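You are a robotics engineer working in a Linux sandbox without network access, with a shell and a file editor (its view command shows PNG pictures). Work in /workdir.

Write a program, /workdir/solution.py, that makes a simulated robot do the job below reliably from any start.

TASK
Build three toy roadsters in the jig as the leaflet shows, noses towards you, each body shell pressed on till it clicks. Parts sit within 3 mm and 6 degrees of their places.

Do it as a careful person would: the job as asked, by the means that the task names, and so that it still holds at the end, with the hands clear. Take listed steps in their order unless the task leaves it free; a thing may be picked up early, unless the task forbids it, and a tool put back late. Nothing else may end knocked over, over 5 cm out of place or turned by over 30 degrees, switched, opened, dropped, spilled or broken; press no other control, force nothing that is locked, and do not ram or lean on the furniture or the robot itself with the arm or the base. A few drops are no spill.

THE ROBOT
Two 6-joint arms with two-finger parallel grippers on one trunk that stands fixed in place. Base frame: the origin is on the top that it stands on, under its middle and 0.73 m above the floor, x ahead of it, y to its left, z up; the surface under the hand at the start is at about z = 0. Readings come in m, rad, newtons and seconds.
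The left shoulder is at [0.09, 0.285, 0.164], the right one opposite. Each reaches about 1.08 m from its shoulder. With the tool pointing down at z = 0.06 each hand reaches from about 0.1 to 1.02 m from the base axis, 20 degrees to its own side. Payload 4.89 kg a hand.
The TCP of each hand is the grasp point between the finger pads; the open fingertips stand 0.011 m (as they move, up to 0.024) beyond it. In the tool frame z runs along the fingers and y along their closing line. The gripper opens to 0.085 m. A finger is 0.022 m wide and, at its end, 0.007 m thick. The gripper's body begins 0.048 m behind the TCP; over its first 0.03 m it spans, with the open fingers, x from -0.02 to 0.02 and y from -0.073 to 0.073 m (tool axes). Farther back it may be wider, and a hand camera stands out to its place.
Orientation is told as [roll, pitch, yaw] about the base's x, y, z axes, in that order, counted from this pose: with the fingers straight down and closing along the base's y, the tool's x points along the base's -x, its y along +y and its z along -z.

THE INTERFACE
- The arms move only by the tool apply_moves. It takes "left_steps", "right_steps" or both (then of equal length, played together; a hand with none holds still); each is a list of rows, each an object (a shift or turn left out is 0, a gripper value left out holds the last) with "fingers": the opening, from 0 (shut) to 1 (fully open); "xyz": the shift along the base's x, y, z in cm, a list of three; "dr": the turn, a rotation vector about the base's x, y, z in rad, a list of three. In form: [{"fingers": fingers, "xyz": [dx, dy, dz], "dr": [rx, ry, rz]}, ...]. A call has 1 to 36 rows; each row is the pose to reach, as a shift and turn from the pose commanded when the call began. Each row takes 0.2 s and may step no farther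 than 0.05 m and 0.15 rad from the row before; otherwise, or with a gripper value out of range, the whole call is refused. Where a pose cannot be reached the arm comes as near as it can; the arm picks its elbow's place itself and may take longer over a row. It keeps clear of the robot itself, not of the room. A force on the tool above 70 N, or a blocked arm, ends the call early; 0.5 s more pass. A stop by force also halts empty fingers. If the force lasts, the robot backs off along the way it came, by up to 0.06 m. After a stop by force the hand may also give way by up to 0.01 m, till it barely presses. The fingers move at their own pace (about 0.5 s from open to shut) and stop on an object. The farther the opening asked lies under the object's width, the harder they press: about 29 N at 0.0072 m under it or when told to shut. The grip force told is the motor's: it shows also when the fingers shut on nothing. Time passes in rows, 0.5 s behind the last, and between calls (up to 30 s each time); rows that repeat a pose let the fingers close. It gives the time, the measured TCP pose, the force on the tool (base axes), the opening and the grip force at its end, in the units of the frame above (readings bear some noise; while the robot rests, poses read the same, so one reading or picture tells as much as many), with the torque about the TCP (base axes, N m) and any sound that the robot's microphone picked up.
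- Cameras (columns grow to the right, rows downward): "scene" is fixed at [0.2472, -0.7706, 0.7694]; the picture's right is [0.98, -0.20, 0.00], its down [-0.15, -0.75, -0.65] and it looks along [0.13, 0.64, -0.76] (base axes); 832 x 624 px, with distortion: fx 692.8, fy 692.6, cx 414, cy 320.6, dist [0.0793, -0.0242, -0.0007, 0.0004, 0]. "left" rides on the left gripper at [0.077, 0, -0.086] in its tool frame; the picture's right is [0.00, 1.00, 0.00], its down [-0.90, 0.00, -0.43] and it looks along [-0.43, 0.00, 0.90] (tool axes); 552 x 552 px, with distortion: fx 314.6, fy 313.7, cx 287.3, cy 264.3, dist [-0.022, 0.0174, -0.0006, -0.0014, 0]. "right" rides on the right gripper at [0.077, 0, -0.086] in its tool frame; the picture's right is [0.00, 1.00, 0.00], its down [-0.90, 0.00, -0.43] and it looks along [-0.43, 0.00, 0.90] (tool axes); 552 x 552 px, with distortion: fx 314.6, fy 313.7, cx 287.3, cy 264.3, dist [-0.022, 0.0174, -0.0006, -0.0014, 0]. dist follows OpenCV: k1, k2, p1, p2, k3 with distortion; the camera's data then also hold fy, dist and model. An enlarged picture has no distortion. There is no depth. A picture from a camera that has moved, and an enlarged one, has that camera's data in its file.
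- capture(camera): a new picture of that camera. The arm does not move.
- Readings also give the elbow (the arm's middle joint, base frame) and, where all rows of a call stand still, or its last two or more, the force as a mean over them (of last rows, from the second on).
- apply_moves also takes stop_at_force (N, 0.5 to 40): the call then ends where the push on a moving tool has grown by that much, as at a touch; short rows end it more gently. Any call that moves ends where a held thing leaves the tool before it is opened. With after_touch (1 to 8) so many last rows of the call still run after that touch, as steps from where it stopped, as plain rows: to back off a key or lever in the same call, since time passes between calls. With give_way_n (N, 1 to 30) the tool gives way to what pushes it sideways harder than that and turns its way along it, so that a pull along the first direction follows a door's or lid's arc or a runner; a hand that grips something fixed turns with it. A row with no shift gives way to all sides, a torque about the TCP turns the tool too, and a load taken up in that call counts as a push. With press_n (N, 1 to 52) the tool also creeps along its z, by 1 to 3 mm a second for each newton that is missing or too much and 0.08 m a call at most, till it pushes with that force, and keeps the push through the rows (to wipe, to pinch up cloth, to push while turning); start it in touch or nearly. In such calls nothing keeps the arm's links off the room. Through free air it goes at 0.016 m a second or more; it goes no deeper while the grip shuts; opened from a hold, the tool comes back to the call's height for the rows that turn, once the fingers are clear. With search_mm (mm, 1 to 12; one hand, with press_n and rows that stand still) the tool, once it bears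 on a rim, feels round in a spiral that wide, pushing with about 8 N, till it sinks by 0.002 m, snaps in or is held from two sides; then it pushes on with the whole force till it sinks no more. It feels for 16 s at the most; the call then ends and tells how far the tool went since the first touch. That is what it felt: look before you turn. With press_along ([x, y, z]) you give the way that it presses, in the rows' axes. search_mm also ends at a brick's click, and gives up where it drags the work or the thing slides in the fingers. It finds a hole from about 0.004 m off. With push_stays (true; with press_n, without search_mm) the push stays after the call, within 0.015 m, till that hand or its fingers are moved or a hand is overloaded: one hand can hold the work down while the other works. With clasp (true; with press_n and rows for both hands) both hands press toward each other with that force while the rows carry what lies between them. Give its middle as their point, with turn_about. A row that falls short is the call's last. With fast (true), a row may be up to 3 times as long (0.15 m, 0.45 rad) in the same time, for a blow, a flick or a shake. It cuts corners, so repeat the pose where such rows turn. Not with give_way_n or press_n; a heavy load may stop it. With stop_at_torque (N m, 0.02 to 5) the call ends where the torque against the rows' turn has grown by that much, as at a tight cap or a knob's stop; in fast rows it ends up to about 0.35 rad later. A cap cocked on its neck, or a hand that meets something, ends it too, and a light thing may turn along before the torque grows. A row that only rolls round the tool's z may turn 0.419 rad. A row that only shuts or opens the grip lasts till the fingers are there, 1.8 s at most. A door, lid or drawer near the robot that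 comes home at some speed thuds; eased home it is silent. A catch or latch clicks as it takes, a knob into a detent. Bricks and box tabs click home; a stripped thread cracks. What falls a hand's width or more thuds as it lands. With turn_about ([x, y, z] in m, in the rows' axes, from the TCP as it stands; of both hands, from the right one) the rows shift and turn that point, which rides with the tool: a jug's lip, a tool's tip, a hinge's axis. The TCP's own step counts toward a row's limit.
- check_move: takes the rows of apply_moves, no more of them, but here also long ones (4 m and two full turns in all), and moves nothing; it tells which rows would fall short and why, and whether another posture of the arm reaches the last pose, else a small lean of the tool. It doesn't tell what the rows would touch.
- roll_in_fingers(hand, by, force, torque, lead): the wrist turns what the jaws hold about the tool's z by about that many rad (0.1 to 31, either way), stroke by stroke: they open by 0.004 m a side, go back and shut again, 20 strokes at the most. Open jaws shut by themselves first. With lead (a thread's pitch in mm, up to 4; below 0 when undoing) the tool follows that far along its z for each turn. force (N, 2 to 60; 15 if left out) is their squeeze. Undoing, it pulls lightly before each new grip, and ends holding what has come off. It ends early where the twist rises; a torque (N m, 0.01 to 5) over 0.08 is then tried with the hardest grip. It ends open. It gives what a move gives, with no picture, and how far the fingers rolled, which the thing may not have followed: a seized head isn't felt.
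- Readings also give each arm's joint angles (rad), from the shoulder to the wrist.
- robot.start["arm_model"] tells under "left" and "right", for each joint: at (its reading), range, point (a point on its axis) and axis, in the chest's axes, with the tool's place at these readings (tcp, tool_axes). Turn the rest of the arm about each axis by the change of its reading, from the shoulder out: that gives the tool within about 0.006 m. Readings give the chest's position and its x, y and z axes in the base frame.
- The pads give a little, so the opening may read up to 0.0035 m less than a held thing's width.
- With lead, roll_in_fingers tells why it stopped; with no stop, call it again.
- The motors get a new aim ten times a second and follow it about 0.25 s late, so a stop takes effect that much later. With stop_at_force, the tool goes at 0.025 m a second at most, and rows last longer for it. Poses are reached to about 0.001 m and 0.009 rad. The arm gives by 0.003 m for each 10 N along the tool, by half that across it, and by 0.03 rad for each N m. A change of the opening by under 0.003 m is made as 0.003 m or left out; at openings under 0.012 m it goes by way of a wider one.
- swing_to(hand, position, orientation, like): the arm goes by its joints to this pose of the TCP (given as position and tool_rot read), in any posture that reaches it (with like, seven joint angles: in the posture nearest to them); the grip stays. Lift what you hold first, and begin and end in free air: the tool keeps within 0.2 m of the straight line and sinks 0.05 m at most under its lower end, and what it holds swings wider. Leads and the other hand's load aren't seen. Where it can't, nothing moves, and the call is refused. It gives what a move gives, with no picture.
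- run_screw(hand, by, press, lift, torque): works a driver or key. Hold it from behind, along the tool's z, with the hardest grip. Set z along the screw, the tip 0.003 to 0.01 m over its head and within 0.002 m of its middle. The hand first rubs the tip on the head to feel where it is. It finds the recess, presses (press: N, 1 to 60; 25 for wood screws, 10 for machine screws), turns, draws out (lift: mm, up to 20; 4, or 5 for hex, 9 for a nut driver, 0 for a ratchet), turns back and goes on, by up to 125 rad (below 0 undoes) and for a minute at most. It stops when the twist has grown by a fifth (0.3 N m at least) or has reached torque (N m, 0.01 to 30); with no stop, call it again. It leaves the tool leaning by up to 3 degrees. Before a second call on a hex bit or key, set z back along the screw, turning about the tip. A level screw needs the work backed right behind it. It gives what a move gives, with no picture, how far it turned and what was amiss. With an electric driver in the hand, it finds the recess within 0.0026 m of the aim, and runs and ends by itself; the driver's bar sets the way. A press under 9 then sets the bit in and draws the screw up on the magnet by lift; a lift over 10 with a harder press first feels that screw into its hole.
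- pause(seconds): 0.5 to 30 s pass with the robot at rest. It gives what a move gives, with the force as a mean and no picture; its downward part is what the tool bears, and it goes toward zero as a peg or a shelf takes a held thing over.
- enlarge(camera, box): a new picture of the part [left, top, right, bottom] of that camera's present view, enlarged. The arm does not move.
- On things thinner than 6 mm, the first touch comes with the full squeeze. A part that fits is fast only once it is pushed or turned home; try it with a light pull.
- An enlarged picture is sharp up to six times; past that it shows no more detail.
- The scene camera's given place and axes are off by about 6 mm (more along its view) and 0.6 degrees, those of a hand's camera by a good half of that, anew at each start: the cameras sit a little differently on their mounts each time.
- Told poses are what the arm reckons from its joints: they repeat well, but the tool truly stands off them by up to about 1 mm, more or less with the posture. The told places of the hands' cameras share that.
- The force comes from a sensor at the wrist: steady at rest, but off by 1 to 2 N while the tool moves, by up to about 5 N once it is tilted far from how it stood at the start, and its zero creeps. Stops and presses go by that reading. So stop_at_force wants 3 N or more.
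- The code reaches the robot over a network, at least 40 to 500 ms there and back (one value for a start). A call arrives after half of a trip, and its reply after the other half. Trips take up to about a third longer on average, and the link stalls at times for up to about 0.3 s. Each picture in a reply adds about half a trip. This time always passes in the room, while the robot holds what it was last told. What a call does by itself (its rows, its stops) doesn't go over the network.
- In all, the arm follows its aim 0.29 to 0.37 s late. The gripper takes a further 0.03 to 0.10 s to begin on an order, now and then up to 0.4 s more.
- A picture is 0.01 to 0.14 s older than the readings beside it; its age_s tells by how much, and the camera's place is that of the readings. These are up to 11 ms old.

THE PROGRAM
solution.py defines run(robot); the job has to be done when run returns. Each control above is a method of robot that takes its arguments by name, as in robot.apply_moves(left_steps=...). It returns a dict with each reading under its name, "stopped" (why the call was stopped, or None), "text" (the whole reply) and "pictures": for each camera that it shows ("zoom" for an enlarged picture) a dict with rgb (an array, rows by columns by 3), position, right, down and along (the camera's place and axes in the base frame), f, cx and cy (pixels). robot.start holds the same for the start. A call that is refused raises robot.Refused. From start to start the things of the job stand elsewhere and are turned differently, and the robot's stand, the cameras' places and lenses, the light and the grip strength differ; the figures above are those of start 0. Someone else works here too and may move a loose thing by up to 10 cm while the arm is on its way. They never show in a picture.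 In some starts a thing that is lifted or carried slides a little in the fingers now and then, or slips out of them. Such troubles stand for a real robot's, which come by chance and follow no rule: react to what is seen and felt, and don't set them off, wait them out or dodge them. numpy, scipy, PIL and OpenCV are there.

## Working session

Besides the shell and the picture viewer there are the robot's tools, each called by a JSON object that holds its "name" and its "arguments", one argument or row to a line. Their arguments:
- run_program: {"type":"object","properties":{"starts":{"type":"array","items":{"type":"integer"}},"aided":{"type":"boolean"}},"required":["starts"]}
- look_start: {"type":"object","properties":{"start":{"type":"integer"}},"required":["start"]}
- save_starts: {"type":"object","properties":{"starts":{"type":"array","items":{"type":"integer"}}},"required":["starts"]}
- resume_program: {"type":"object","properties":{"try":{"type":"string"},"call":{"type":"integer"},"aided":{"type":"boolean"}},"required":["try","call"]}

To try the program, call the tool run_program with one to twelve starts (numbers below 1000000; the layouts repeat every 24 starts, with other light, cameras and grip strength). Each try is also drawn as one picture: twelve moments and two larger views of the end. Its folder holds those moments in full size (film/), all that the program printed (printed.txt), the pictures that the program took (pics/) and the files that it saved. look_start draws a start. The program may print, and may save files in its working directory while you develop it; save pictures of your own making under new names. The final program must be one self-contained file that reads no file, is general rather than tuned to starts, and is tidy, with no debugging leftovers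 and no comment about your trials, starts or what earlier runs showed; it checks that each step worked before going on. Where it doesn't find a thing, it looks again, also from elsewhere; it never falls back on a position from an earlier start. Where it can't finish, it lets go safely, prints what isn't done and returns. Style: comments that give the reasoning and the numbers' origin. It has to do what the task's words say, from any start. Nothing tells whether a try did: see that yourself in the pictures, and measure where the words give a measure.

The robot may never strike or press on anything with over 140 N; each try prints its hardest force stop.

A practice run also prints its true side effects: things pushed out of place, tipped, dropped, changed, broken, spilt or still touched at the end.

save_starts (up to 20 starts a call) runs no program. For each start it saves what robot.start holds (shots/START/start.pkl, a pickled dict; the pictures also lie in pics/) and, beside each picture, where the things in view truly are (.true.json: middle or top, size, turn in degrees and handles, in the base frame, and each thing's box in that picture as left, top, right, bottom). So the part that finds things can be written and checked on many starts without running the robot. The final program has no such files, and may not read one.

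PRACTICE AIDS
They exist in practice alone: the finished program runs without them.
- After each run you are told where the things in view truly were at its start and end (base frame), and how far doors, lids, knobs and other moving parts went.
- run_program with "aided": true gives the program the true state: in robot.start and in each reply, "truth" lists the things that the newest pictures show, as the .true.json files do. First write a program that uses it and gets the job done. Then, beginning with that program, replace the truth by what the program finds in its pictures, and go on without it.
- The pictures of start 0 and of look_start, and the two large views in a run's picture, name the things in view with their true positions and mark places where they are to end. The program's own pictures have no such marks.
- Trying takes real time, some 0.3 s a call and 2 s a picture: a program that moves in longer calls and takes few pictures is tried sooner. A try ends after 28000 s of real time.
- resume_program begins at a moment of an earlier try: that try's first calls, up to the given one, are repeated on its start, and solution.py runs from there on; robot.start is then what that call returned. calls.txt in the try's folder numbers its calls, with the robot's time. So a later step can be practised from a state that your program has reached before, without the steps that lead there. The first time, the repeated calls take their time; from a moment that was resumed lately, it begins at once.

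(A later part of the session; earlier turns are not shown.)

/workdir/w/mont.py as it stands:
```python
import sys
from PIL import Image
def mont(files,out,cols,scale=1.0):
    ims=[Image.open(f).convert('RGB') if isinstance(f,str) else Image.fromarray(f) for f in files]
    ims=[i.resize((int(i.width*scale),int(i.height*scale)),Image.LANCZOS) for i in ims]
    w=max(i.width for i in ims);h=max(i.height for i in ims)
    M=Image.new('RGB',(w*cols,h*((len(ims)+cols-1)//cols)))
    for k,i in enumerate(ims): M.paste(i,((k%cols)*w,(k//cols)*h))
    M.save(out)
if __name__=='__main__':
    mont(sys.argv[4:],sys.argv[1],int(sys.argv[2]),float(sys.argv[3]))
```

View /workdir/w/a.png

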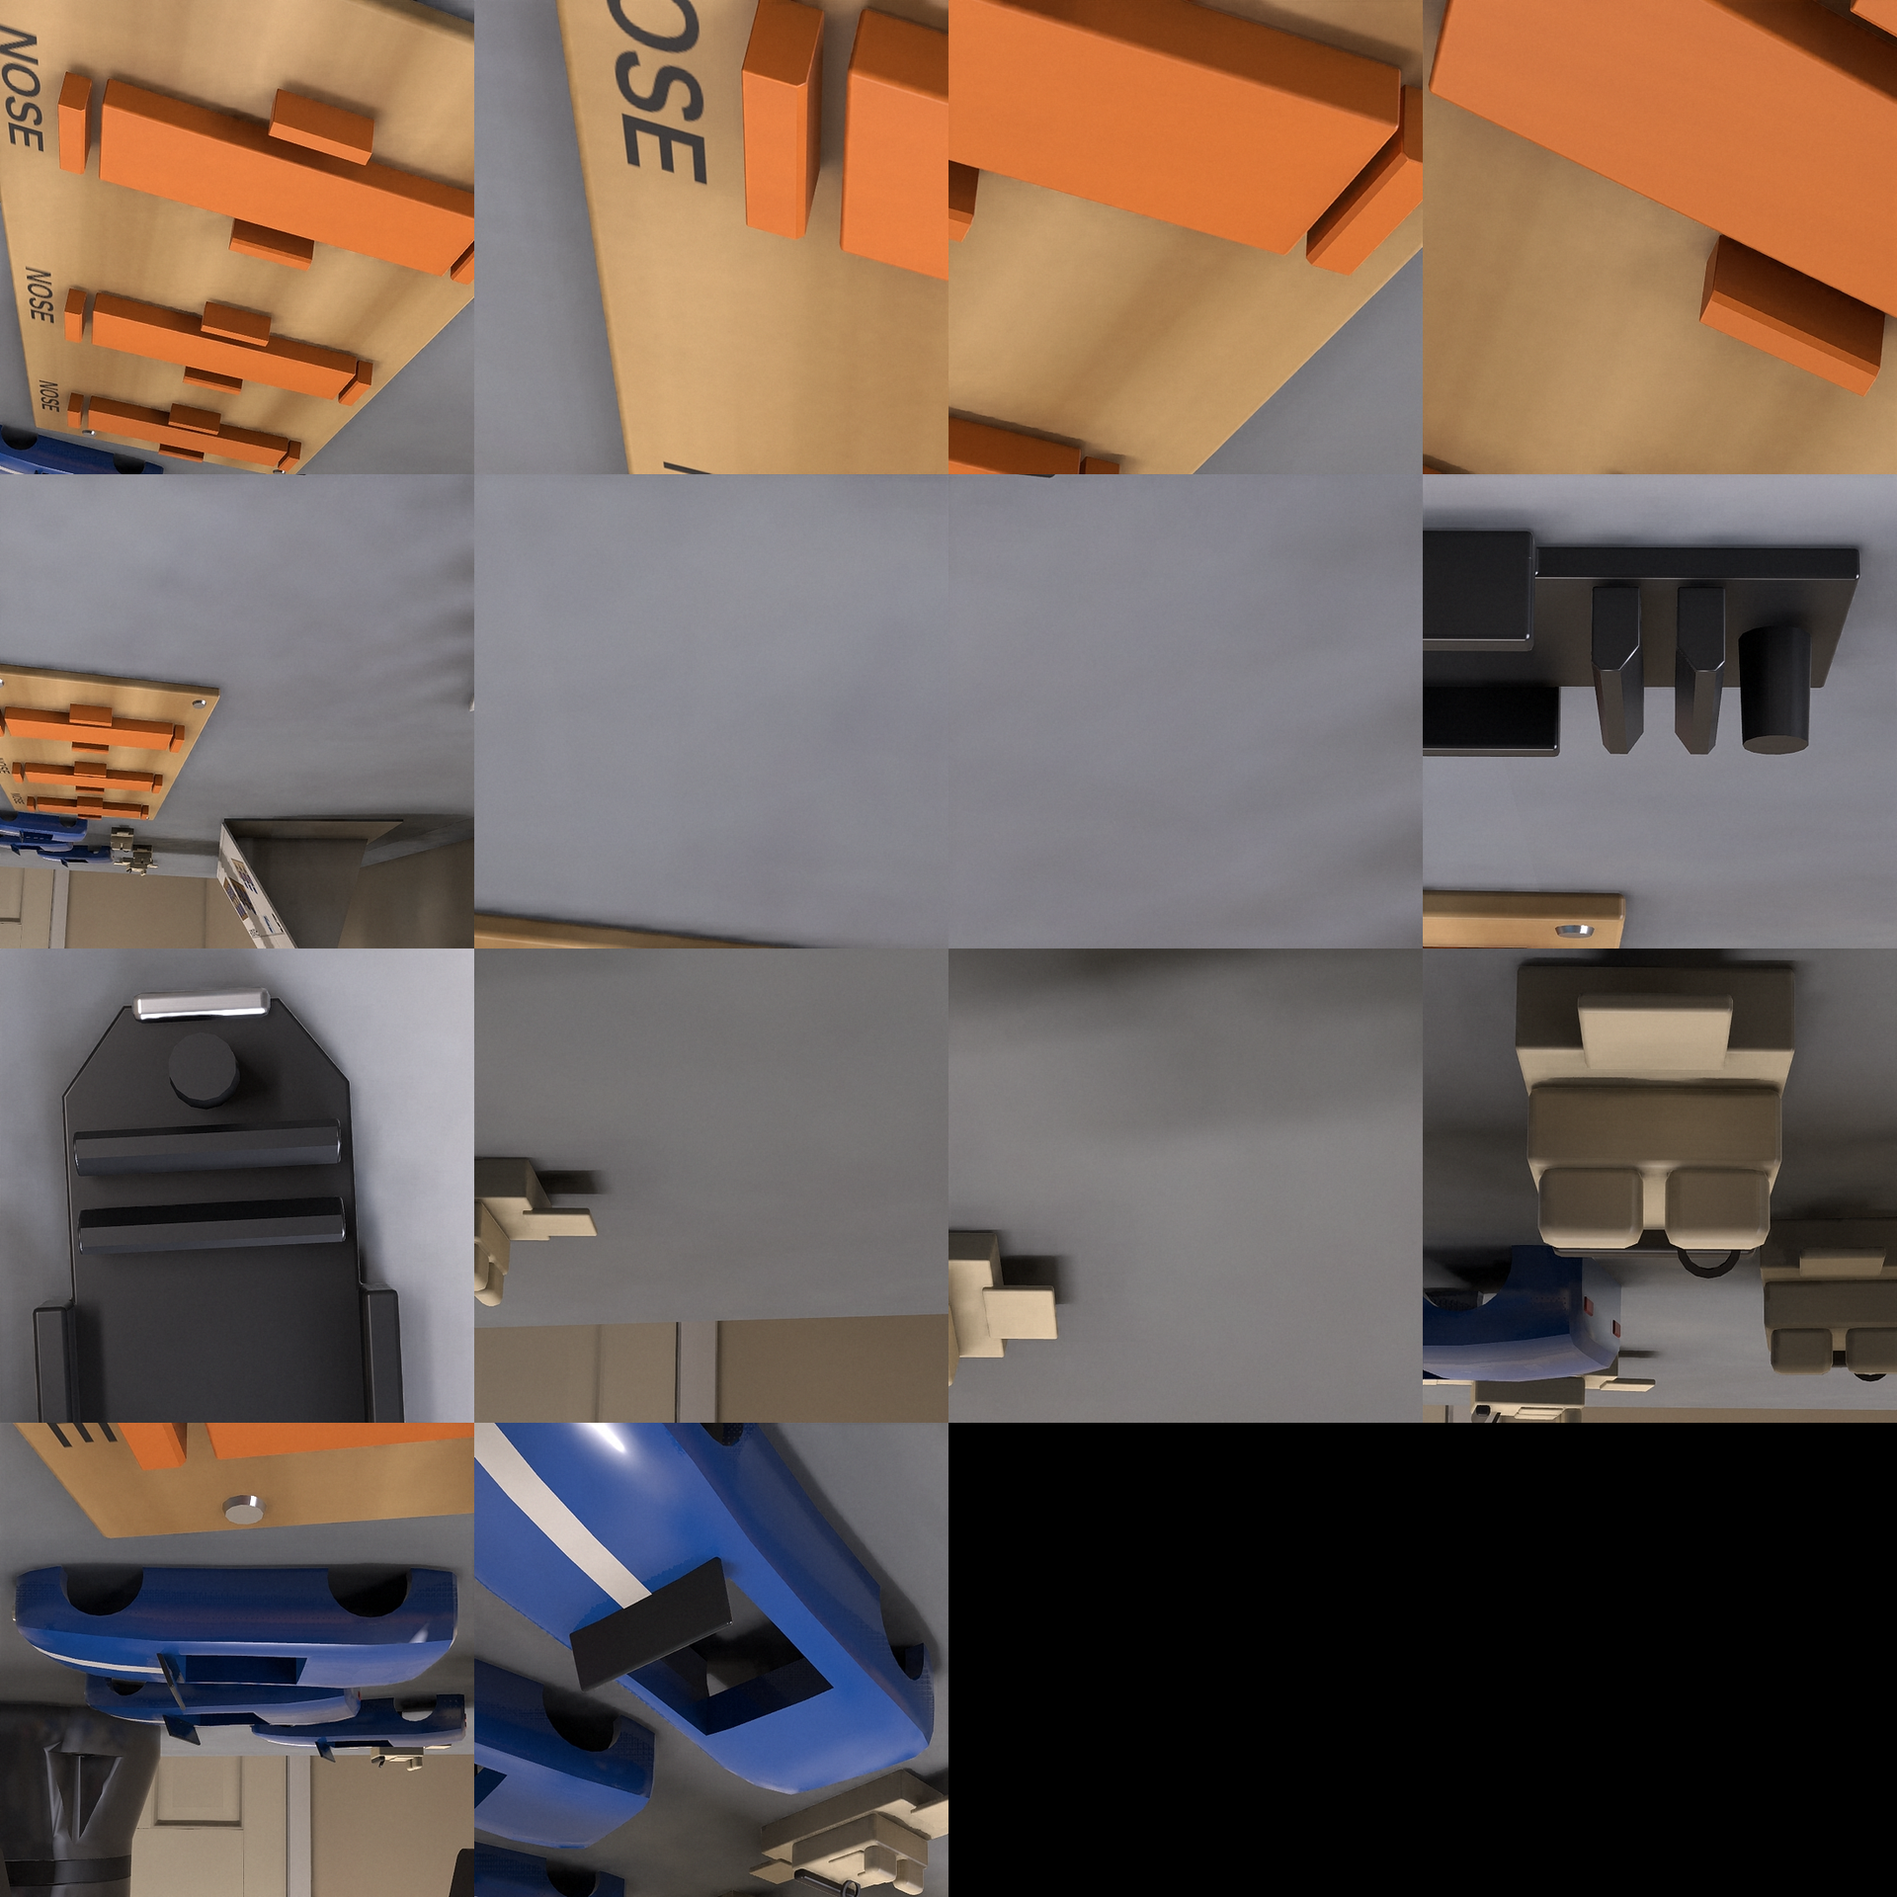

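```bash
cd /workdir; cat > w/ortho.py <<'E'
import numpy as np,cv2,pickle,sys
sys.path.insert(0,'/workdir/w')
from mont import mont
def proj(z,P):
    A=np.array([z['right'],z['down'],z['along']]); q=(P-z['position'])@A.T
    return np.stack([z['cx']+z['f']*q[...,0]/q[...,2],z['cy']+z['f']*q[...,1]/q[...,2]],-1)
def ortho(z,o,ex,ey,xr,yr,s=7,gam=0.7):
    xs=np.arange(xr[0]*s,xr[1]*s)/s; ys=np.arange(yr[1]*s,yr[0]*s,-1)/s
    X,Y=np.meshgrid(xs,ys); P=np.array(o)+(X[...,None]*np.array(ex)+Y[...,None]*np.array(ey))*1e-3
    uv=proj(z,P).astype(np.float32)
    im=cv2.remap(((z['rgb']/255.)**gam*255).astype(np.uint8),uv[...,0],uv[...,1],cv2.INTER_CUBIC)
    g=im.copy()
    for x in range(int(np.ceil(xr[0]/10))*10,xr[1],10):
        u=int((x-xr[0])*s); cv2.line(g,(u,0),(u,9999),(0,255,0),1); cv2.putText(im,str(x),(u+2,12),0,0.4,(255,255,0))
    for y in range(int(np.ceil(yr[0]/10))*10,yr[1],10):
        v=int((yr[1]-y)*s); cv2.line(g,(0,v),(9999,v),(0,255,0),1); cv2.putText(im,str(y),(0,v-2),0,0.4,(255,255,0))
    return cv2.addWeighted(im,0.75,g,0.25,0)
if __name__=='__main__':
    L=pickle.load(open('runs/004_start7/log.pkl','rb'))
    def ax(d): a=np.radians(d); return np.array([np.cos(a),np.sin(a),0]),np.array([-np.sin(a),np.cos(a),0])
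    Z=np.array([0,0,1.])
    ims=[]
    ex,ey=ax(3); c=np.array([0.316,0.247,0]); ims+=[ortho(L[8],c+Z*.005,ex,ey,(-65,65),(-28,28)),ortho(L[10],c+ey*.016,ex,Z,(-65,65),(-15,41))]
    ex,ey=ax(92); c=np.array([0.323,-0.258,0]); ims+=[ortho(L[17],c+Z*.012,ex,ey,(-65,65),(-28,28))]
    ex,ey=ax(0); ims+=[ortho(L[3],[0.27,0.055,0.014],ex,ey,(-65,65),(-28,28))]
    ex,ey=ax(-9); c=np.array([0.22,-0.216,0]); ims+=[ortho(L[22],c+Z*.018,ex,ey,(-65,65),(-28,28)),ortho(L[24],c+ey*.022,ex,Z,(-65,65),(-10,46))]
    mont(ims,'w/a.png',2)
E
python3 w/ortho.py
```

```text
(no output)
```

View /workdir/w/a.png

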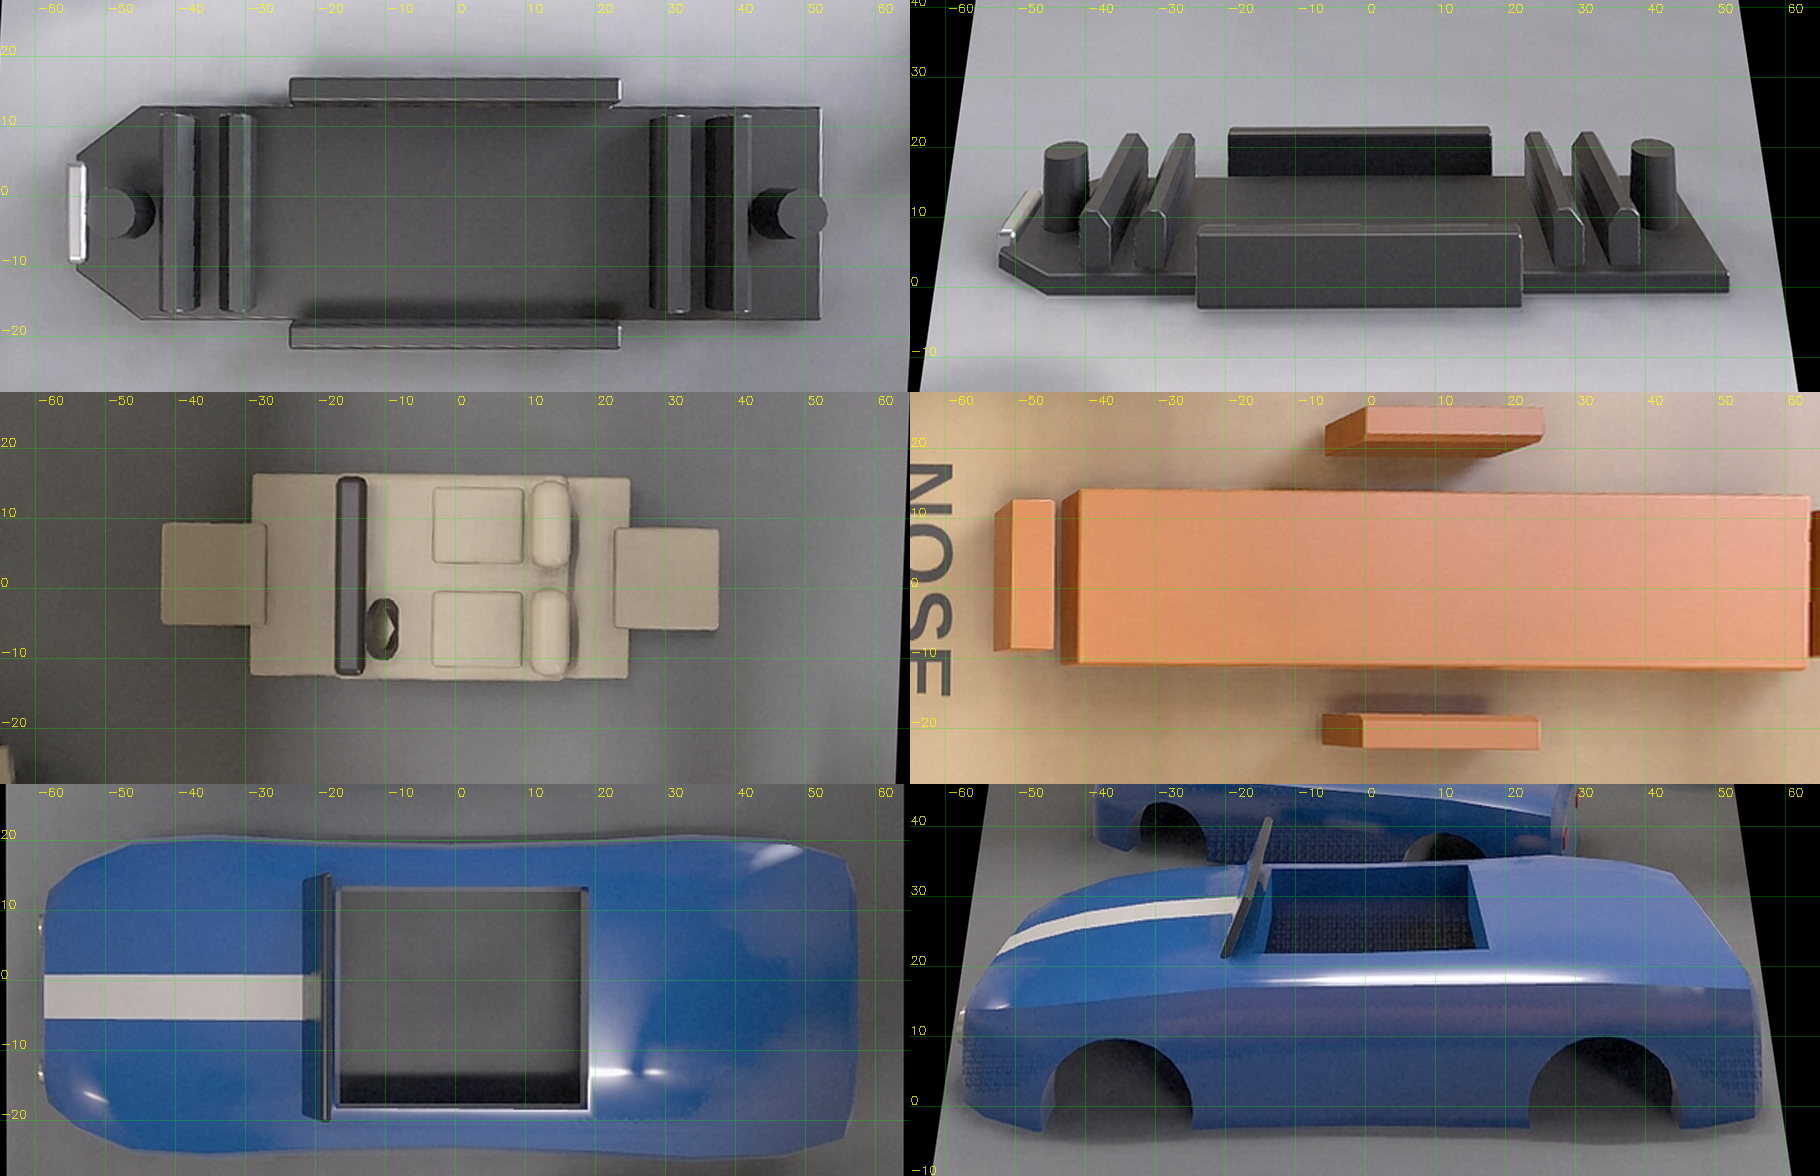

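```bash
cd /workdir; mkdir -p w/src; cat > w/src/10_geometry.py <<'E'
import itertools

import cv2
import numpy as np
from scipy.spatial import ConvexHull, cKDTree
from scipy.spatial.transform import Rotation

MM = 1e-3
DEG = np.pi / 180


# ---------------------------------------------------------------- poses (4 x 4 matrices)

def shift(x=0.0, y=0.0, z=0.0):
    pose = np.eye(4)
    pose[:3, 3] = x, y, z
    return pose


def turn(x=0.0, y=0.0, z=0.0):
    """A pure rotation, given as a rotation vector."""
    pose = np.eye(4)
    pose[:3, :3] = cv2.Rodrigues(np.array([x, y, z], float))[0]
    return pose


def inverse(pose):
    return np.linalg.inv(pose)


def apply(pose, points):
    return np.asarray(points) @ pose[:3, :3].T + pose[:3, 3]


def nudge(x):
    """The pose that shifts by x[:3] and turns by x[3:]."""
    return shift(*x[:3]) @ turn(*x[3:])


def rotation_vector(pose):
    return Rotation.from_matrix(pose[:3, :3]).as_rotvec()


def heading(pose):
    """The turn about the vertical, read from the y axis, which a lean about y leaves alone."""
    return np.arctan2(-pose[0, 1], pose[1, 1])


def wrap(angle):
    return (angle + np.pi) % (2 * np.pi) - np.pi


def unit(vectors):
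    return vectors / (np.linalg.norm(vectors, axis=-1, keepdims=True) + 1e-12)


# ---------------------------------------------------------------- shapes

def box(x0, x1, y0, y1, z0, z1):
    return prism("z", z0, z1, [(x0, y0), (x1, y0), (x1, y1), (x0, y1)])


def prism(axis, start, end, profile):
    """A convex profile (in the two other axes) drawn out along an axis."""
    return np.array([np.insert(np.array(profile, float), "xyz".index(axis), level, axis=1)
                     for level in (start, end)])


def circle(a, b, radius, corners=16):
    angles = np.arange(corners) * 2 * np.pi / corners
    return np.stack([a + radius * np.cos(angles), b + radius * np.sin(angles)], axis=1)


def mirrored(axes, *items):
    """The items together with their mirror images along each of the named axes."""
    items = [np.array(item, float) for item in items]
    for axis in axes:
        items += [item * np.where(np.arange(3) == "xyz".index(axis), -1, 1) for item in items]
    return items


class Shape:
    """A thing as points along its edges, and as convex blocks that hide what is behind them.

    It is built from lofts (stacks of rings with equally many corners, mm) and from lines on its
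    surface (corners in mm, and the way the surface faces there).
    """

    def __init__(self, lofts, lines=(), spacing=1.5, skin=0.15):
        edges, self.blocks = [], []
        for rings in lofts:
            edges.append(self._edges_of(rings))
            for pair in zip(rings, rings[1:]):
                planes = ConvexHull(np.concatenate(pair)).equations
                planes = planes[np.unique(planes.round(2), axis=0, return_index=True)[1]]
                # Blocks are a skin smaller than the thing, so they do not hide their own edges.
                self.blocks.append((planes[:, :3], (planes[:, 3] + skin) * MM))
        for corners, facing in lines:
            edges.append([(a, b, facing, (0, 0, 0)) for a, b in zip(corners, corners[1:])])
        self.edges = np.concatenate(edges)
        a, b = self.edges[:, 0], self.edges[:, 1]
        lengths = np.linalg.norm(b - a, axis=1)
        counts = np.ceil(lengths / spacing).astype(int)
        self.edge_of = index = np.repeat(np.arange(len(a)), counts)
        self.share = np.concatenate([(np.arange(n) + 0.5) / n for n in counts if n])[:, None]
        self.points = (a[index] + self.share * (b - a)[index]) * MM
        self.tangents = unit(b - a)[index]
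        self.weights = lengths[index] / counts[index] / spacing
        self.faces = self.edges[index, 2:]
        self.corners = np.concatenate([rings.reshape(-1, 3) for rings in lofts]) * MM
        self.middle = (self.corners.min(0) + self.corners.max(0)) / 2
        self.radius = np.linalg.norm(self.corners - self.middle, axis=1).max()

    @staticmethod
    def _edges_of(rings):
        """Each edge of a loft as its two ends and the normals of the two faces that meet there."""
        following = np.roll(rings, -1, axis=1)
        centres = rings.mean(1)
        sides = unit(np.cross(following[1:] - rings[:-1], rings[1:] - following[:-1]))
        sides *= np.sign(np.sum(sides * (rings[:-1] - centres[:-1, None])))
        caps = unit(np.cross(rings, following).sum(1)[[0, -1]])
        caps *= np.sign(np.sum(caps * (centres[[0, -1]] - centres[[1, -2]]), axis=1))[:, None]
        caps = np.broadcast_to(caps[:, None], (2,) + rings.shape[1:])
        bands = np.concatenate([caps[:1], sides, caps[1:]])
        around = np.stack([rings, following, bands[:-1], bands[1:]], axis=2)
        along = np.stack([rings[:-1], rings[1:], sides, np.roll(sides, 1, axis=1)], axis=2)
        return np.concatenate([around.reshape(-1, 4, 3), along.reshape(-1, 4, 3)])

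    def hides(self, eye, points):
        """For each point, whether a block lies between it and the eye (in the shape's frame)."""
        hidden = np.zeros(len(points), bool)
        for normals, offsets in self.blocks:
            height = points @ normals.T + offsets
            rise = normals @ eye + offsets - height + 1e-12
            crossing = -height / rise
            enters = np.where(rise < 0, crossing, 0.0).max(1)
            leaves = np.where(rise > 0, crossing, 1.0).min(1)
            hidden |= np.maximum(enters, 0.0) < np.minimum(leaves, 1.0)
        return hidden

    def outline(self, eye):
        """The indices of the points that the eye sees on a contour or on a surface line."""
        front = np.einsum("nfk,nk->nf", self.faces, eye - self.points) > 0
        index = np.flatnonzero(front[:, 0] != front[:, 1])
        return index[~self.hides(eye, self.points[index])]

    def distance(self, points):
        """A lower bound of each point's distance from the shape; below zero inside it."""
        return np.min([(points @ normals.T + offsets).max(1) for normals, offsets in self.blocks], 0)
E
cat > w/fitshape.py <<'E'
import pickle,sys,json
exec(open('/workdir/w/src/10_geometry.py').read())
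sys.path.insert(0,'/workdir/w')
from mont import mont
def chassis(p):
    L,W,t=p['L'],p['W'],p['t']
    a,g,w,h=p['ax'],p['g'],p['w'],p['rh']
    rib=lambda s:prism('y',-p['rw'],p['rw'],[(a+s*g,t),(a+s*w,t),(a+s*w,h-1),(a+s*(w-.8),h),(a+s*(g+1.6),h),(a+s*g,h-2)])
    return [prism('z',0,t,[(L,-W),(L,W),(-p['nx'],W),(-L,p['nw']),(-L,-p['nw']),(-p['nx'],-W)]),
      *mirrored('y',box(-p['sl'],p['sl'],p['si'],p['so'],0,p['sh'])),*mirrored('x',rib(1),rib(-1),prism('z',t,p['ph'],circle(p['px'],0,p['pr'],12))),
      box(-p['b0'],-p['b1'],-p['bw'],p['bw'],t,p['bh'])],[]
def tub(p):
    return [box(-p['L'],p['L'],-p['W'],p['W'],0,p['h']),*mirrored('x',box(p['t0'],p['t1'],-p['tw'],p['tw'],p['tz0'],p['tz1'])),
      box(p['u0'],p['u1'],-p['uw'],p['uw'],p['h'],p['uh']),box(p['d0'],p['d1'],-p['dw'],p['dw'],p['uh'],p['dh']),
      *mirrored('y',box(p['s0'],p['s1'],p['sy0'],p['sy1'],p['uh'],p['sh']))],[]
def axle(p):
    return [*mirrored('y',prism('y',p['i'],p['o'],circle(0,0,p['r'],20))),prism('y',-p['i'],p['i'],circle(0,0,p['rr'],8))],[]
def jig(p):
    b,h,s=p['b'],p['h'],p['s']
    out=[box(p['x0'],p['x1'],-p['W'],p['W'],0,b)]
    for k in (-1,0,1):
        n=[box(-p['pl'],p['pl'],-p['pw'],p['pw'],b,h),
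           *mirrored('x',prism('y',-p['ew'],p['ew'],[(p['e0'],b),(p['e1'],b),(p['e1'],s),(p['e0']+1,s),(p['e0'],s-1.5)])),
           *mirrored('y',prism('x',-p['sl'],p['sl'],[(p['s0'],b),(p['s1'],b),(p['s1'],p['ss']),(p['s0']+1,p['ss']),(p['s0'],p['ss']-1.5)]))]
        out+=[q+[0,k*p['pitch'],0] for q in n]
    out+=mirrored('y',prism('z',b,p['ch'],circle(p['cx0'],p['cy'],p['cr'],12)),prism('z',b,p['ch'],circle(p['cx1'],p['cy'],p['cr'],12)))
    return out,[]
XS=[-57,-53,-45,-33,-18,0,18,33,46,55,57]
def shell(p):
    rings=[]
    xs=[p['xn']]+XS[1:-1]+[p['xt']]
    for i,x in enumerate(xs):
        w,h=p['w%d'%i],p['h%d'%i]
        half=[(w*p['k0'],0),(w,h*p['z1']),(w*p['k2'],h*p['z2']),(w*p['k3'],h*p['z3']),(w*.45,h*p['z4'])]
        rings.append([(x,y,z) for y,z in half+[(0,h)]+[(-y,z) for y,z in half[::-1]]])
    hs=[p['h%d'%i] for i in range(len(xs))]
    up=(0,0,1)
    lines=[(l,up) for l in mirrored('y',[(x,p['sw'],np.interp(x,xs,hs)+p['sz']) for x in (xs[0],-53,-45,-33,-21)])]
    lines.append(([(p['c0'],p['cw'],p['cz0']),(p['c1'],p['cw'],p['cz1']),(p['c1'],0,p['cz2']),(p['c1'],-p['cw'],p['cz1']),(p['c0'],-p['cw'],p['cz0'])],up))
    an=np.linspace(0,np.pi,9)
    for sy in (-1,1):
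        for l in mirrored('x',[(p['ax']+p['ar']*np.cos(a),sy*p['ay'],p['az']+p['ar']*np.sin(a)) for a in an]): lines.append((l,(0,sy,0)))
    ws=np.array([[(p['g0']-p['gt'],y,p['gz0']),(p['g0']+p['gt'],y,p['gz0']),(p['g1']+p['gt'],y,p['gz1']),(p['g1']-p['gt'],y,p['gz1'])] for y in (-p['gw'],p['gw'])])
    return [np.array(rings,float),ws],lines
P=dict(chassis=dict(L=52,W=15,t=3,ax=33,g=1.8,w=5.8,rh=11,rw=13.5,nx=44,nw=8,sl=23,si=15,so=18,sh=10,ph=14,px=45,pr=3.3,b0=52.5,b1=50,bw=7,bh=5.5),
 tub=dict(L=26.3,W=14,h=8,t0=24,t1=38.5,tw=7,tz0=7.5,tz1=9,u0=-15,u1=17,uw=13.5,uh=18,d0=-14,d1=-10,dw=13,dh=21,s0=12.5,s1=17,sy0=1.5,sy1=12.5,sh=26),
 axle=dict(i=16,o=22.8,r=9,rr=1.25),
 jig=dict(b=6,h=14,s=17,ss=17,x0=-78,x1=68,W=128,pl=50,pw=12,ew=10,e0=53,e1=58,sl=12,s0=19,s1=23,pitch=84,ch=7.5,cx0=-50,cx1=60,cy=120,cr=3.5),
 shell=dict(xn=-57,xt=57,**{'w%d'%i:v for i,v in enumerate([13,19,22,23,22,21.7,22,23,22.5,20,16])},**{'h%d'%i:v for i,v in enumerate([12,14.5,17.5,20,21,21,21.5,21.5,20.5,18,15])},
   k0=.99,z1=.45,k2=.95,z2=.7,k3=.84,z3=.88,z4=.98,sw=3,sz=0.1,c0=-15,c1=19,cw=15.3,cz0=20,cz1=20,cz2=21.5,ax=33,ar=10.5,ay=22.7,az=1.5,g0=-19,g1=-15.5,gz0=20,gz1=29,gt=.6,gw=16.3))
F=dict(chassis=chassis,tub=tub,axle=axle,jig=jig,shell=shell)
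L=pickle.load(open('/workdir/runs/004_start7/log.pkl','rb'))+pickle.load(open('/workdir/runs/005_start7/log.pkl','rb'))
def field(rgb):
    im=cv2.GaussianBlur(np.sqrt(rgb.astype(np.float32)*255),(0,0),0.8)
    gx=cv2.Sobel(im,-1,1,0,scale=1/8);gy=cv2.Sobel(im,-1,0,1,scale=1/8)
    return np.dstack([(gx*gx-gy*gy).mean(2),(2*gx*gy).mean(2)])
for z in L:
    T=np.eye(4);T[:3,:3]=Rotation.from_matrix(np.array([z['right'],z['down'],z['along']]).T).as_matrix();T[:3,3]=z['position'];z['T']=T;z['E']=field(z['rgb'])
O=[['jig',[274,-27,0,0],[0,1,2,3,4,5,6,26,27,28,29]],['chassis',[316,247,0,3],[7,8,9,10,11,33,34]],['axle',[456,228,13,123],[12,13,14,15]],['tub',[323,-258,0,92],[16,17,18,19,20,37]],['shell',[220,-216,0,-9],[21,22,23,24,25,38,39]]]
def pr(z,q): return np.stack([z['cx']+z['f']*q[:,0]/q[:,2],z['cy']+z['f']*q[:,1]/q[:,2]],1)
def match(z,S,T,reach):
    idx=S.outline(inverse(T)[:3,3]); q=apply(T,S.points[idx]); uv=pr(z,q); t=unit(pr(z,q+1e-4*S.tangents[idx]@T[:3,:3].T)-uv); n=t[:,::-1]*[1,-1]
    ok=(uv>4).all(1)&(uv<548).all(1); idx,q,uv,n,t=idx[ok],q[ok],uv[ok],n[ok],t[ok]
    R=int(max(3,reach*z['f']/q[:,2].mean())); o=np.arange(-R,R+1)
    g=(uv[:,None]+o[None,:,None]*n[:,None]).astype(np.float32); e=cv2.remap(z['E'],g[...,0],g[...,1],cv2.INTER_LINEAR)
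    r=np.sqrt(np.maximum(0,e[...,0]*(n[:,:1]**2-n[:,1:]**2)+e[...,1]*2*n[:,:1]*n[:,1:]))
    pk=(r[:,1:-1]>r[:,:-2])&(r[:,1:-1]>=r[:,2:])&(r[:,1:-1]>1.5)
    k=(pk*r[:,1:-1]*np.exp(-(o[1:-1]/R)**2*1.5)).argmax(1)+1; i=np.arange(len(k)); ok=pk.any(1)
    d=o[k]+.5*(r[i,k-1]-r[i,k+1])/(r[i,k-1]-2*r[i,k]+r[i,k+1]-1e-9)
    return idx[ok],(uv+d[:,None]*n)[ok],n[ok],np.minimum(1,r[i,k]/5)[ok],uv
if __name__=='__main__':
    # x: cam 6, per-object pose 4, shape params, per-view 6
    names=[('cam',i) for i in range(6)]; x=[0]*6; sig=[3,3,3,.4,.4,.4]
    for k,(n,p0,vs) in enumerate(O):
        names+=[(k,i) for i in range(4)]; x+=p0; sig+=[10,10,.5,3] if n=='jig' else [.7,.7,.5,.4]
        for a,v in P[n].items(): names.append((n,a)); x.append(v); sig.append(.04 if n=='shell' and a[0] in 'kz' else 1.5)
        for v in vs: names+=[('v%d'%v,i) for i in range(3)]; x+=[0]*3; sig+=[.15]*3
    x=np.array(x,float); x0=x.copy(); sig=np.array(sig,float); I={n:i for i,n in enumerate(names)}
    def TT(x,k,v):
        o=x[I[k,0]:I[k,0]+4]; d=x[I['v%d'%v,0]:][:3]
        return inverse(shift(*d*MM)@L[v]['T']@shift(*x[:3]*MM)@turn(*x[3:6]*DEG))@shift(*o[:3]*MM)@turn(z=o[3]*DEG)
    def par(x,n): return {a:x[I[n,a]] for a in P[n]}
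    def edges(n,p):
        lo,li=F[n](p); return np.concatenate([Shape._edges_of(r) for r in lo]+[[(a,b,f,(0,0,0)) for a,b in zip(c,c[1:])] for c,f in li])
    for it,reach in enumerate([4,4,3,3,2,2,6,6,4,3,3,3,2,2,2,1.5,1.5,1,1,1,.7,.7,.7,.6,.6]):
        s=sig.copy()
        if it<7:
            for nme,i in I.items():
                if nme[0] in P: s[i]=1e-4
        H=np.diag(1/s**2); g=(x-x0)/s**2; st=[]
        for k,(n,p0,vs) in enumerate(O):
            if n=='jig' and it<6: continue
            p=par(x,n); S=Shape(*F[n](p),spacing=1.0,skin=.5 if n=='shell' else .15)
            dP={}
            for a in p:
                e=edges(n,{**p,a:p[a]+1e-3}); dP[a]=(e[S.edge_of,0]+S.share*(e[S.edge_of,1]-e[S.edge_of,0]))*MM
            rr=[]
            for v in vs:
                rch=reach if (n=='jig' or it<6) else min(reach,2)
                z=L[v]; T=TT(x,k,v); idx,tg,nn,w,_=match(z,S,T,rch*MM)
                sc=apply(T,S.points[idx])[:,2]/z['f']/MM
                res=lambda T,pts:((pr(z,apply(T,pts[idx]))-tg)*nn).sum(1)*sc
                r=res(T,S.points); cols=list(range(6))+[I[k,i] for i in range(4)]+[I['v%d'%v,i] for i in range(3)]; J=[]
                for c in cols:
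                    y=x.copy(); y[c]+=1e-3; J.append((res(TT(y,k,v),S.points)-r)/1e-3)
                for a in p: cols.append(I[n,a]); J.append((res(T,dP[a])-r)/1e-3)
                J=np.array(J).T; w=w*S.weights[idx]/(1+(r/(rch*.25))**2)/(.5*max(1,rch))**2
                H[np.ix_(cols,cols)]+=J.T@(J*w[:,None]); g[cols]+=J.T@(w*r); rr+=list(abs(r))
            st.append((n,round(float(np.median(rr)),3)))
        x-=np.linalg.solve(H,g)
    print(st,x[:6].round(2))
    ims=[]
    for k,(n,p0,vs) in enumerate(O):
        print(n,x[I[k,0]:][:4].round(2),' '.join('%s=%.2f'%kv for kv in par(x,n).items()))
        print('   view offsets rms',np.array([x[I['v%d'%v,0]:][:3] for v in vs]).std(0).round(2))
        S=Shape(*F[n](par(x,n)),skin=.5 if n=='shell' else .15)
        for v in vs:
            if v in (0,5,7,11,12,16,20,37,21,23,24,25):
                im=((L[v]['rgb']/255)**.7*255).astype(np.uint8)
                for u in match(L[v],S,TT(x,k,v),1e-3)[4]: cv2.circle(im,tuple((u*16).astype(int)),14,(0,255,0),-1,cv2.LINE_AA,4)
                ims.append(im)
    mont(ims,'/workdir/w/a.png',4,.87)
E
time python3 w/fitshape.py
```

```text
[('jig', 0.181), ('chassis', 0.058), ('axle', 0.155), ('tub', 0.089), ('shell', 0.055)] [ 0.87  1.37  8.64  0.09  0.14 -0.42]
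jig [ 2.7577e+02 -2.9080e+01 -4.3000e-01 -2.0000e-02] b=6.06 h=13.76 s=9.12 ss=15.55 x0=-76.83 x1=68.50 W=132.12 pl=54.29 pw=11.73 ew=10.05 e0=53.00 e1=60.12 sl=13.61 s0=18.17 s1=22.88 pitch=86.35 ch=9.30 cx0=-49.48 cx1=59.60 cy=121.20 cr=1.62
   view offsets rms [0.12 0.13 0.26]
chassis [ 3.1666e+02  2.4596e+02 -8.0000e-02  3.3900e+00] L=50.68 W=14.65 t=2.63 ax=32.96 g=1.76 w=5.98 rh=10.65 rw=12.89 nx=43.08 nw=8.77 sl=21.75 si=14.63 so=17.90 sh=9.56 ph=13.47 px=44.32 pr=3.39 b0=52.18 b1=50.53 bw=6.38 bh=4.56
   view offsets rms [0.11 0.03 0.06]
axle [455.33 226.34  12.67 123.16] i=16.16 o=22.58 r=8.84 rr=0.46
   view offsets rms [0.05 0.02 0.02]
tub [ 3.2250e+02 -2.5902e+02 -2.5000e-01  9.1830e+01] L=26.33 W=14.02 h=7.85 t0=24.24 t1=38.44 tw=6.99 tz0=9.60 tz1=9.53 u0=-13.75 u1=16.33 uw=13.50 uh=17.54 d0=-13.62 d1=-9.81 dw=12.80 dh=19.29 s0=12.31 s1=16.16 sy0=1.34 sy1=12.00 sh=25.38
   view offsets rms [0.09 0.07 0.07]
shell [ 220.2  -217.2    -0.51   -8.69] xn=-56.73 xt=56.08 w0=15.08 w1=18.67 w2=22.08 w3=22.71 w4=21.79 w5=21.39 w6=21.83 w7=22.59 w8=22.24 w9=20.33 w10=16.53 h0=13.65 h1=15.63 h2=17.83 h3=19.54 h4=20.53 h5=20.47 h6=21.00 h7=21.57 h8=21.12 h9=18.13 h10=16.19 k0=1.01 z1=0.45 k2=0.96 z2=0.74 k3=0.91 z3=0.91 z4=1.00 sw=3.03 sz=0.03 c0=-15.00 c1=18.44 cw=14.90 cz0=19.89 cz1=20.43 cz2=20.97 ax=32.90 ar=10.48 ay=22.62 az=2.17 g0=-19.14 g1=-15.91 gz0=20.08 gz1=28.25 gt=0.75 gw=15.75
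   view offsets rms [0.08 0.14 0.08]
real	0m12.270s
user	0m18.663s
sys	0m0.337s
```

View /workdir/w/a.png

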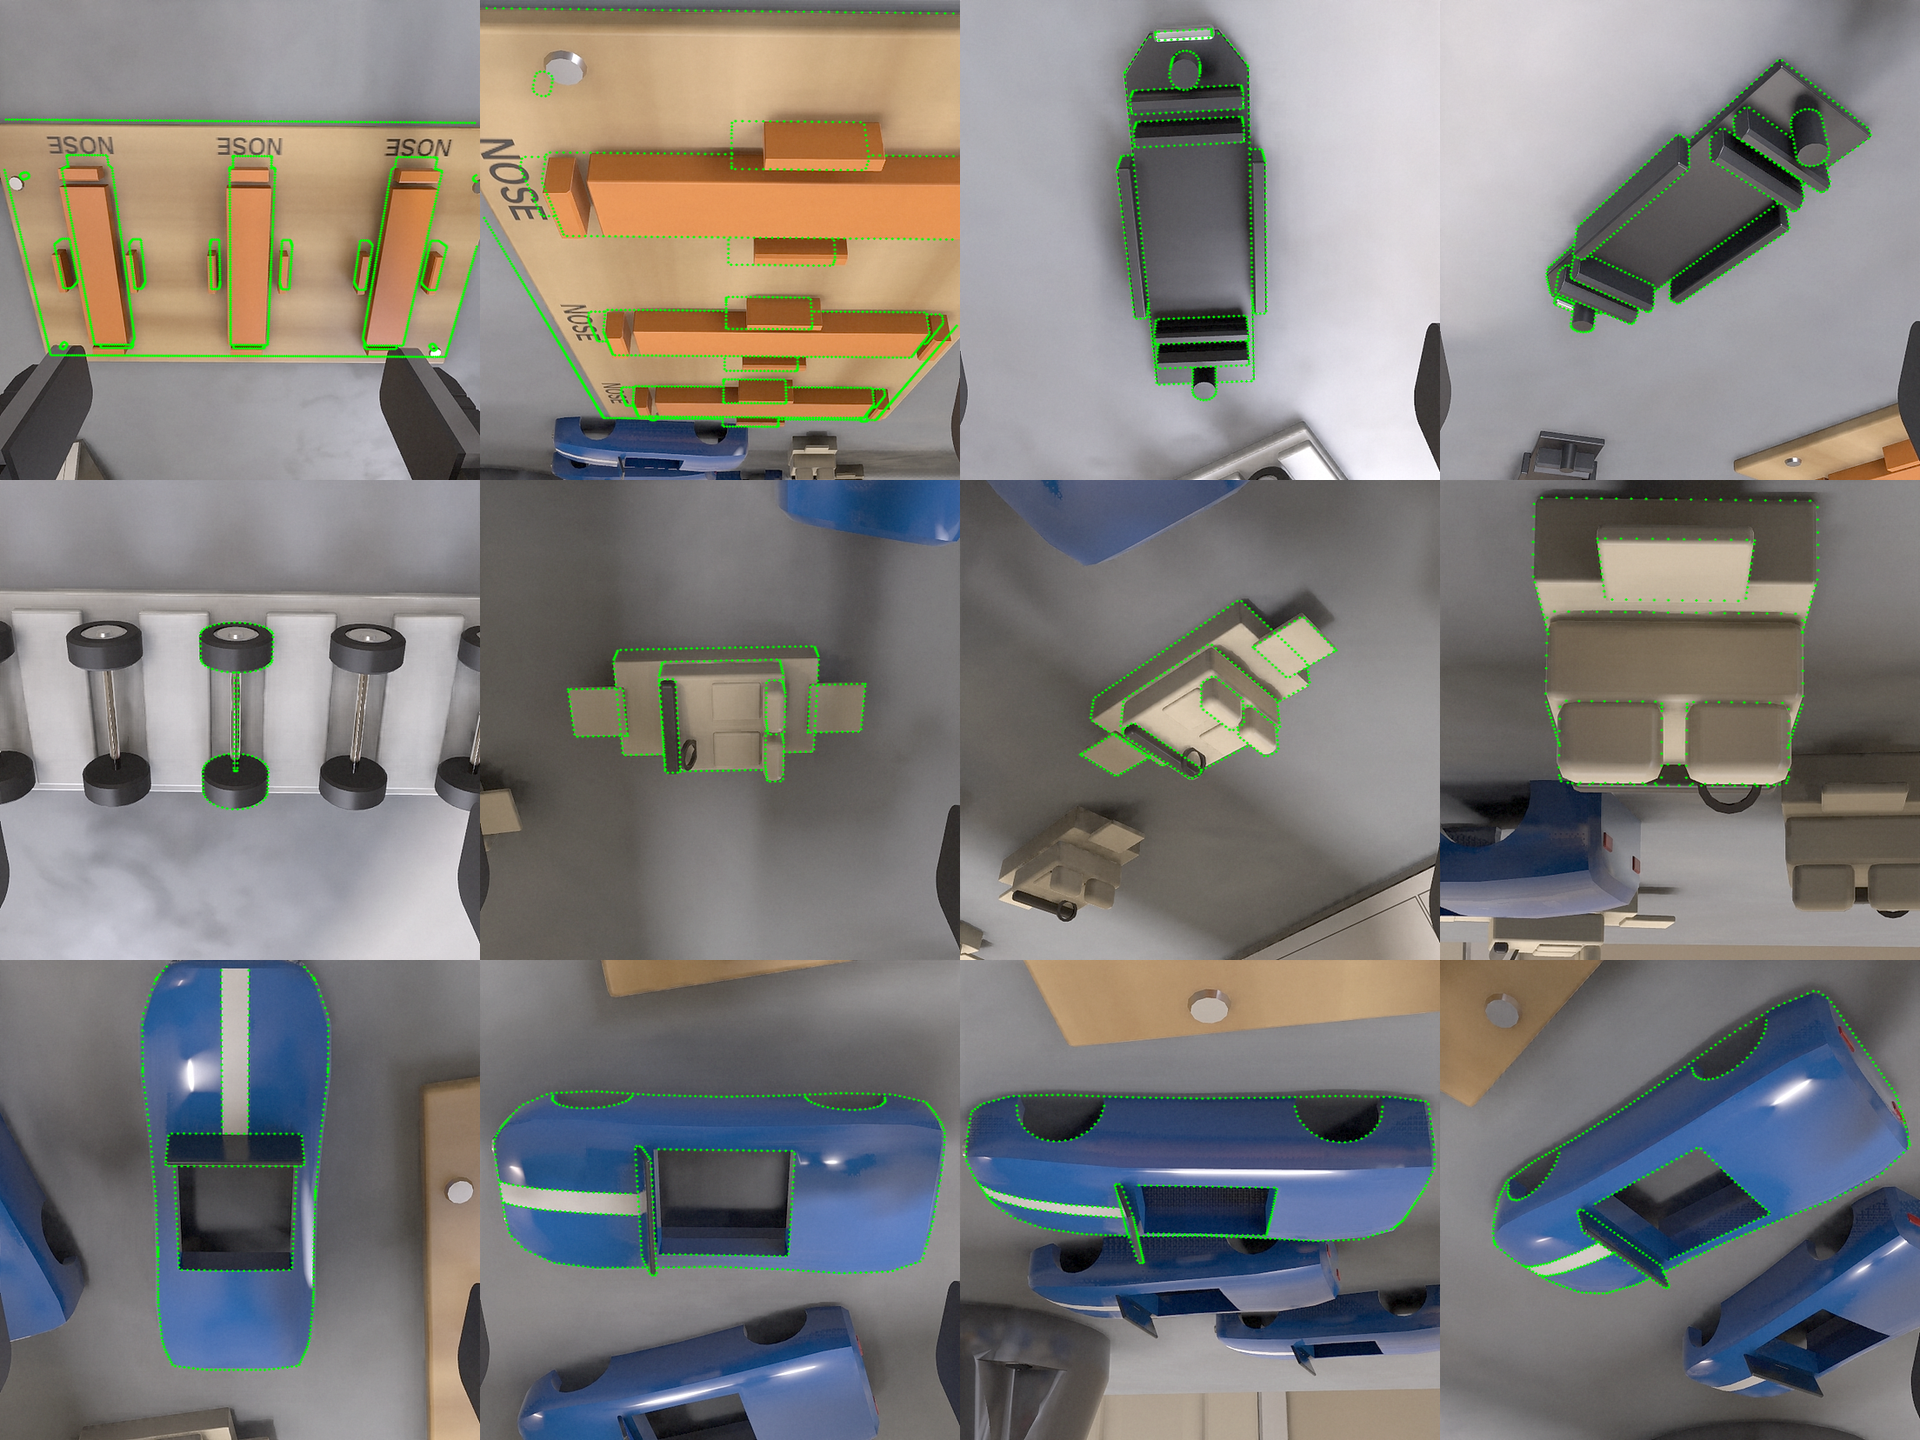

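```bash
cd /workdir; sed -i "s/\['jig',\[274,-27,0,0\]/['jig',[281.5,-30.5,0,-0.7]/; s/jig=dict(b=6,.*/jig=dict(b=6,h=14,s=16,ss=16,x0=-80,x1=67,W=132,pl=49,pw=11.5,ew=10,e0=52,e1=58,sl=12,s0=19,s1=23,pitch=86,ch=7.5,cx0=-51,cx1=58,cy=123,cr=3.5),/; s/tz0=7.5,tz1=9,/tz0=8,tz1=9.6,/; s/\[4,4,3,3,2,2,6,6,4,3,3,3,/[4,4,3,3,2,2,3,3,2,2,2,2,/; s/if v in (0,5,7,11,12,16,20,37,21,23,24,25)/if v in (0,2,5,6)/" w/fitshape.py; sed -i 's/^import pickle,sys,json/import pickle,sys,json,numpy;numpy.set_printoptions(suppress=True)/' w/fitshape.py; python3 w/fitshape.py
```

```text
[('jig', 0.068), ('chassis', 0.055), ('axle', 0.141), ('tub', 0.076), ('shell', 0.052)] [ 1.44  0.69  8.54 -0.16 -0.04 -0.41]
jig [281.03 -31.01  -0.4   -0.15] b=5.85 h=13.81 s=15.47 ss=15.65 x0=-79.09 x1=69.25 W=134.02 pl=49.76 pw=11.72 ew=10.00 e0=49.86 e1=57.40 sl=11.95 s0=18.41 s1=22.90 pitch=87.92 ch=7.65 cx0=-49.96 cx1=59.44 cy=125.83 cr=3.34
   view offsets rms [0.2  0.08 0.25]
chassis [316.71 245.99  -0.07   3.36] L=50.71 W=14.65 t=2.72 ax=32.99 g=1.75 w=5.98 rh=10.74 rw=12.88 nx=43.09 nw=8.78 sl=21.78 si=14.72 so=17.90 sh=9.66 ph=13.54 px=44.36 pr=3.39 b0=52.16 b1=50.47 bw=6.34 bh=4.78
   view offsets rms [0.12 0.07 0.05]
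axle [455.33 226.35  12.76 123.09] i=16.27 o=22.52 r=8.87 rr=0.44
   view offsets rms [0.05 0.03 0.03]
tub [ 322.58 -259.01   -0.24   91.8 ] L=26.36 W=14.02 h=7.86 t0=24.31 t1=38.49 tw=6.97 tz0=9.62 tz1=9.60 u0=-13.71 u1=16.34 uw=13.50 uh=17.61 d0=-13.57 d1=-9.78 dw=12.81 dh=19.42 s0=12.36 s1=16.26 sy0=1.36 sy1=12.00 sh=25.37
   view offsets rms [0.09 0.09 0.1 ]
shell [ 220.25 -217.15   -0.46   -8.75] xn=-56.64 xt=56.14 w0=15.06 w1=18.48 w2=21.76 w3=22.44 w4=21.53 w5=21.14 w6=21.60 w7=22.37 w8=22.03 w9=20.01 w10=17.33 h0=13.88 h1=15.79 h2=17.96 h3=19.65 h4=20.62 h5=20.58 h6=21.06 h7=21.62 h8=21.20 h9=18.26 h10=16.14 k0=1.02 z1=0.44 k2=0.97 z2=0.75 k3=0.92 z3=0.92 z4=1.00 sw=3.04 sz=-0.01 c0=-15.00 c1=18.49 cw=14.93 cz0=19.94 cz1=20.47 cz2=20.95 ax=32.91 ar=10.50 ay=22.58 az=2.13 g0=-19.19 g1=-15.90 gz0=19.91 gz1=28.22 gt=0.75 gw=15.78
   view offsets rms [0.09 0.15 0.08]
```

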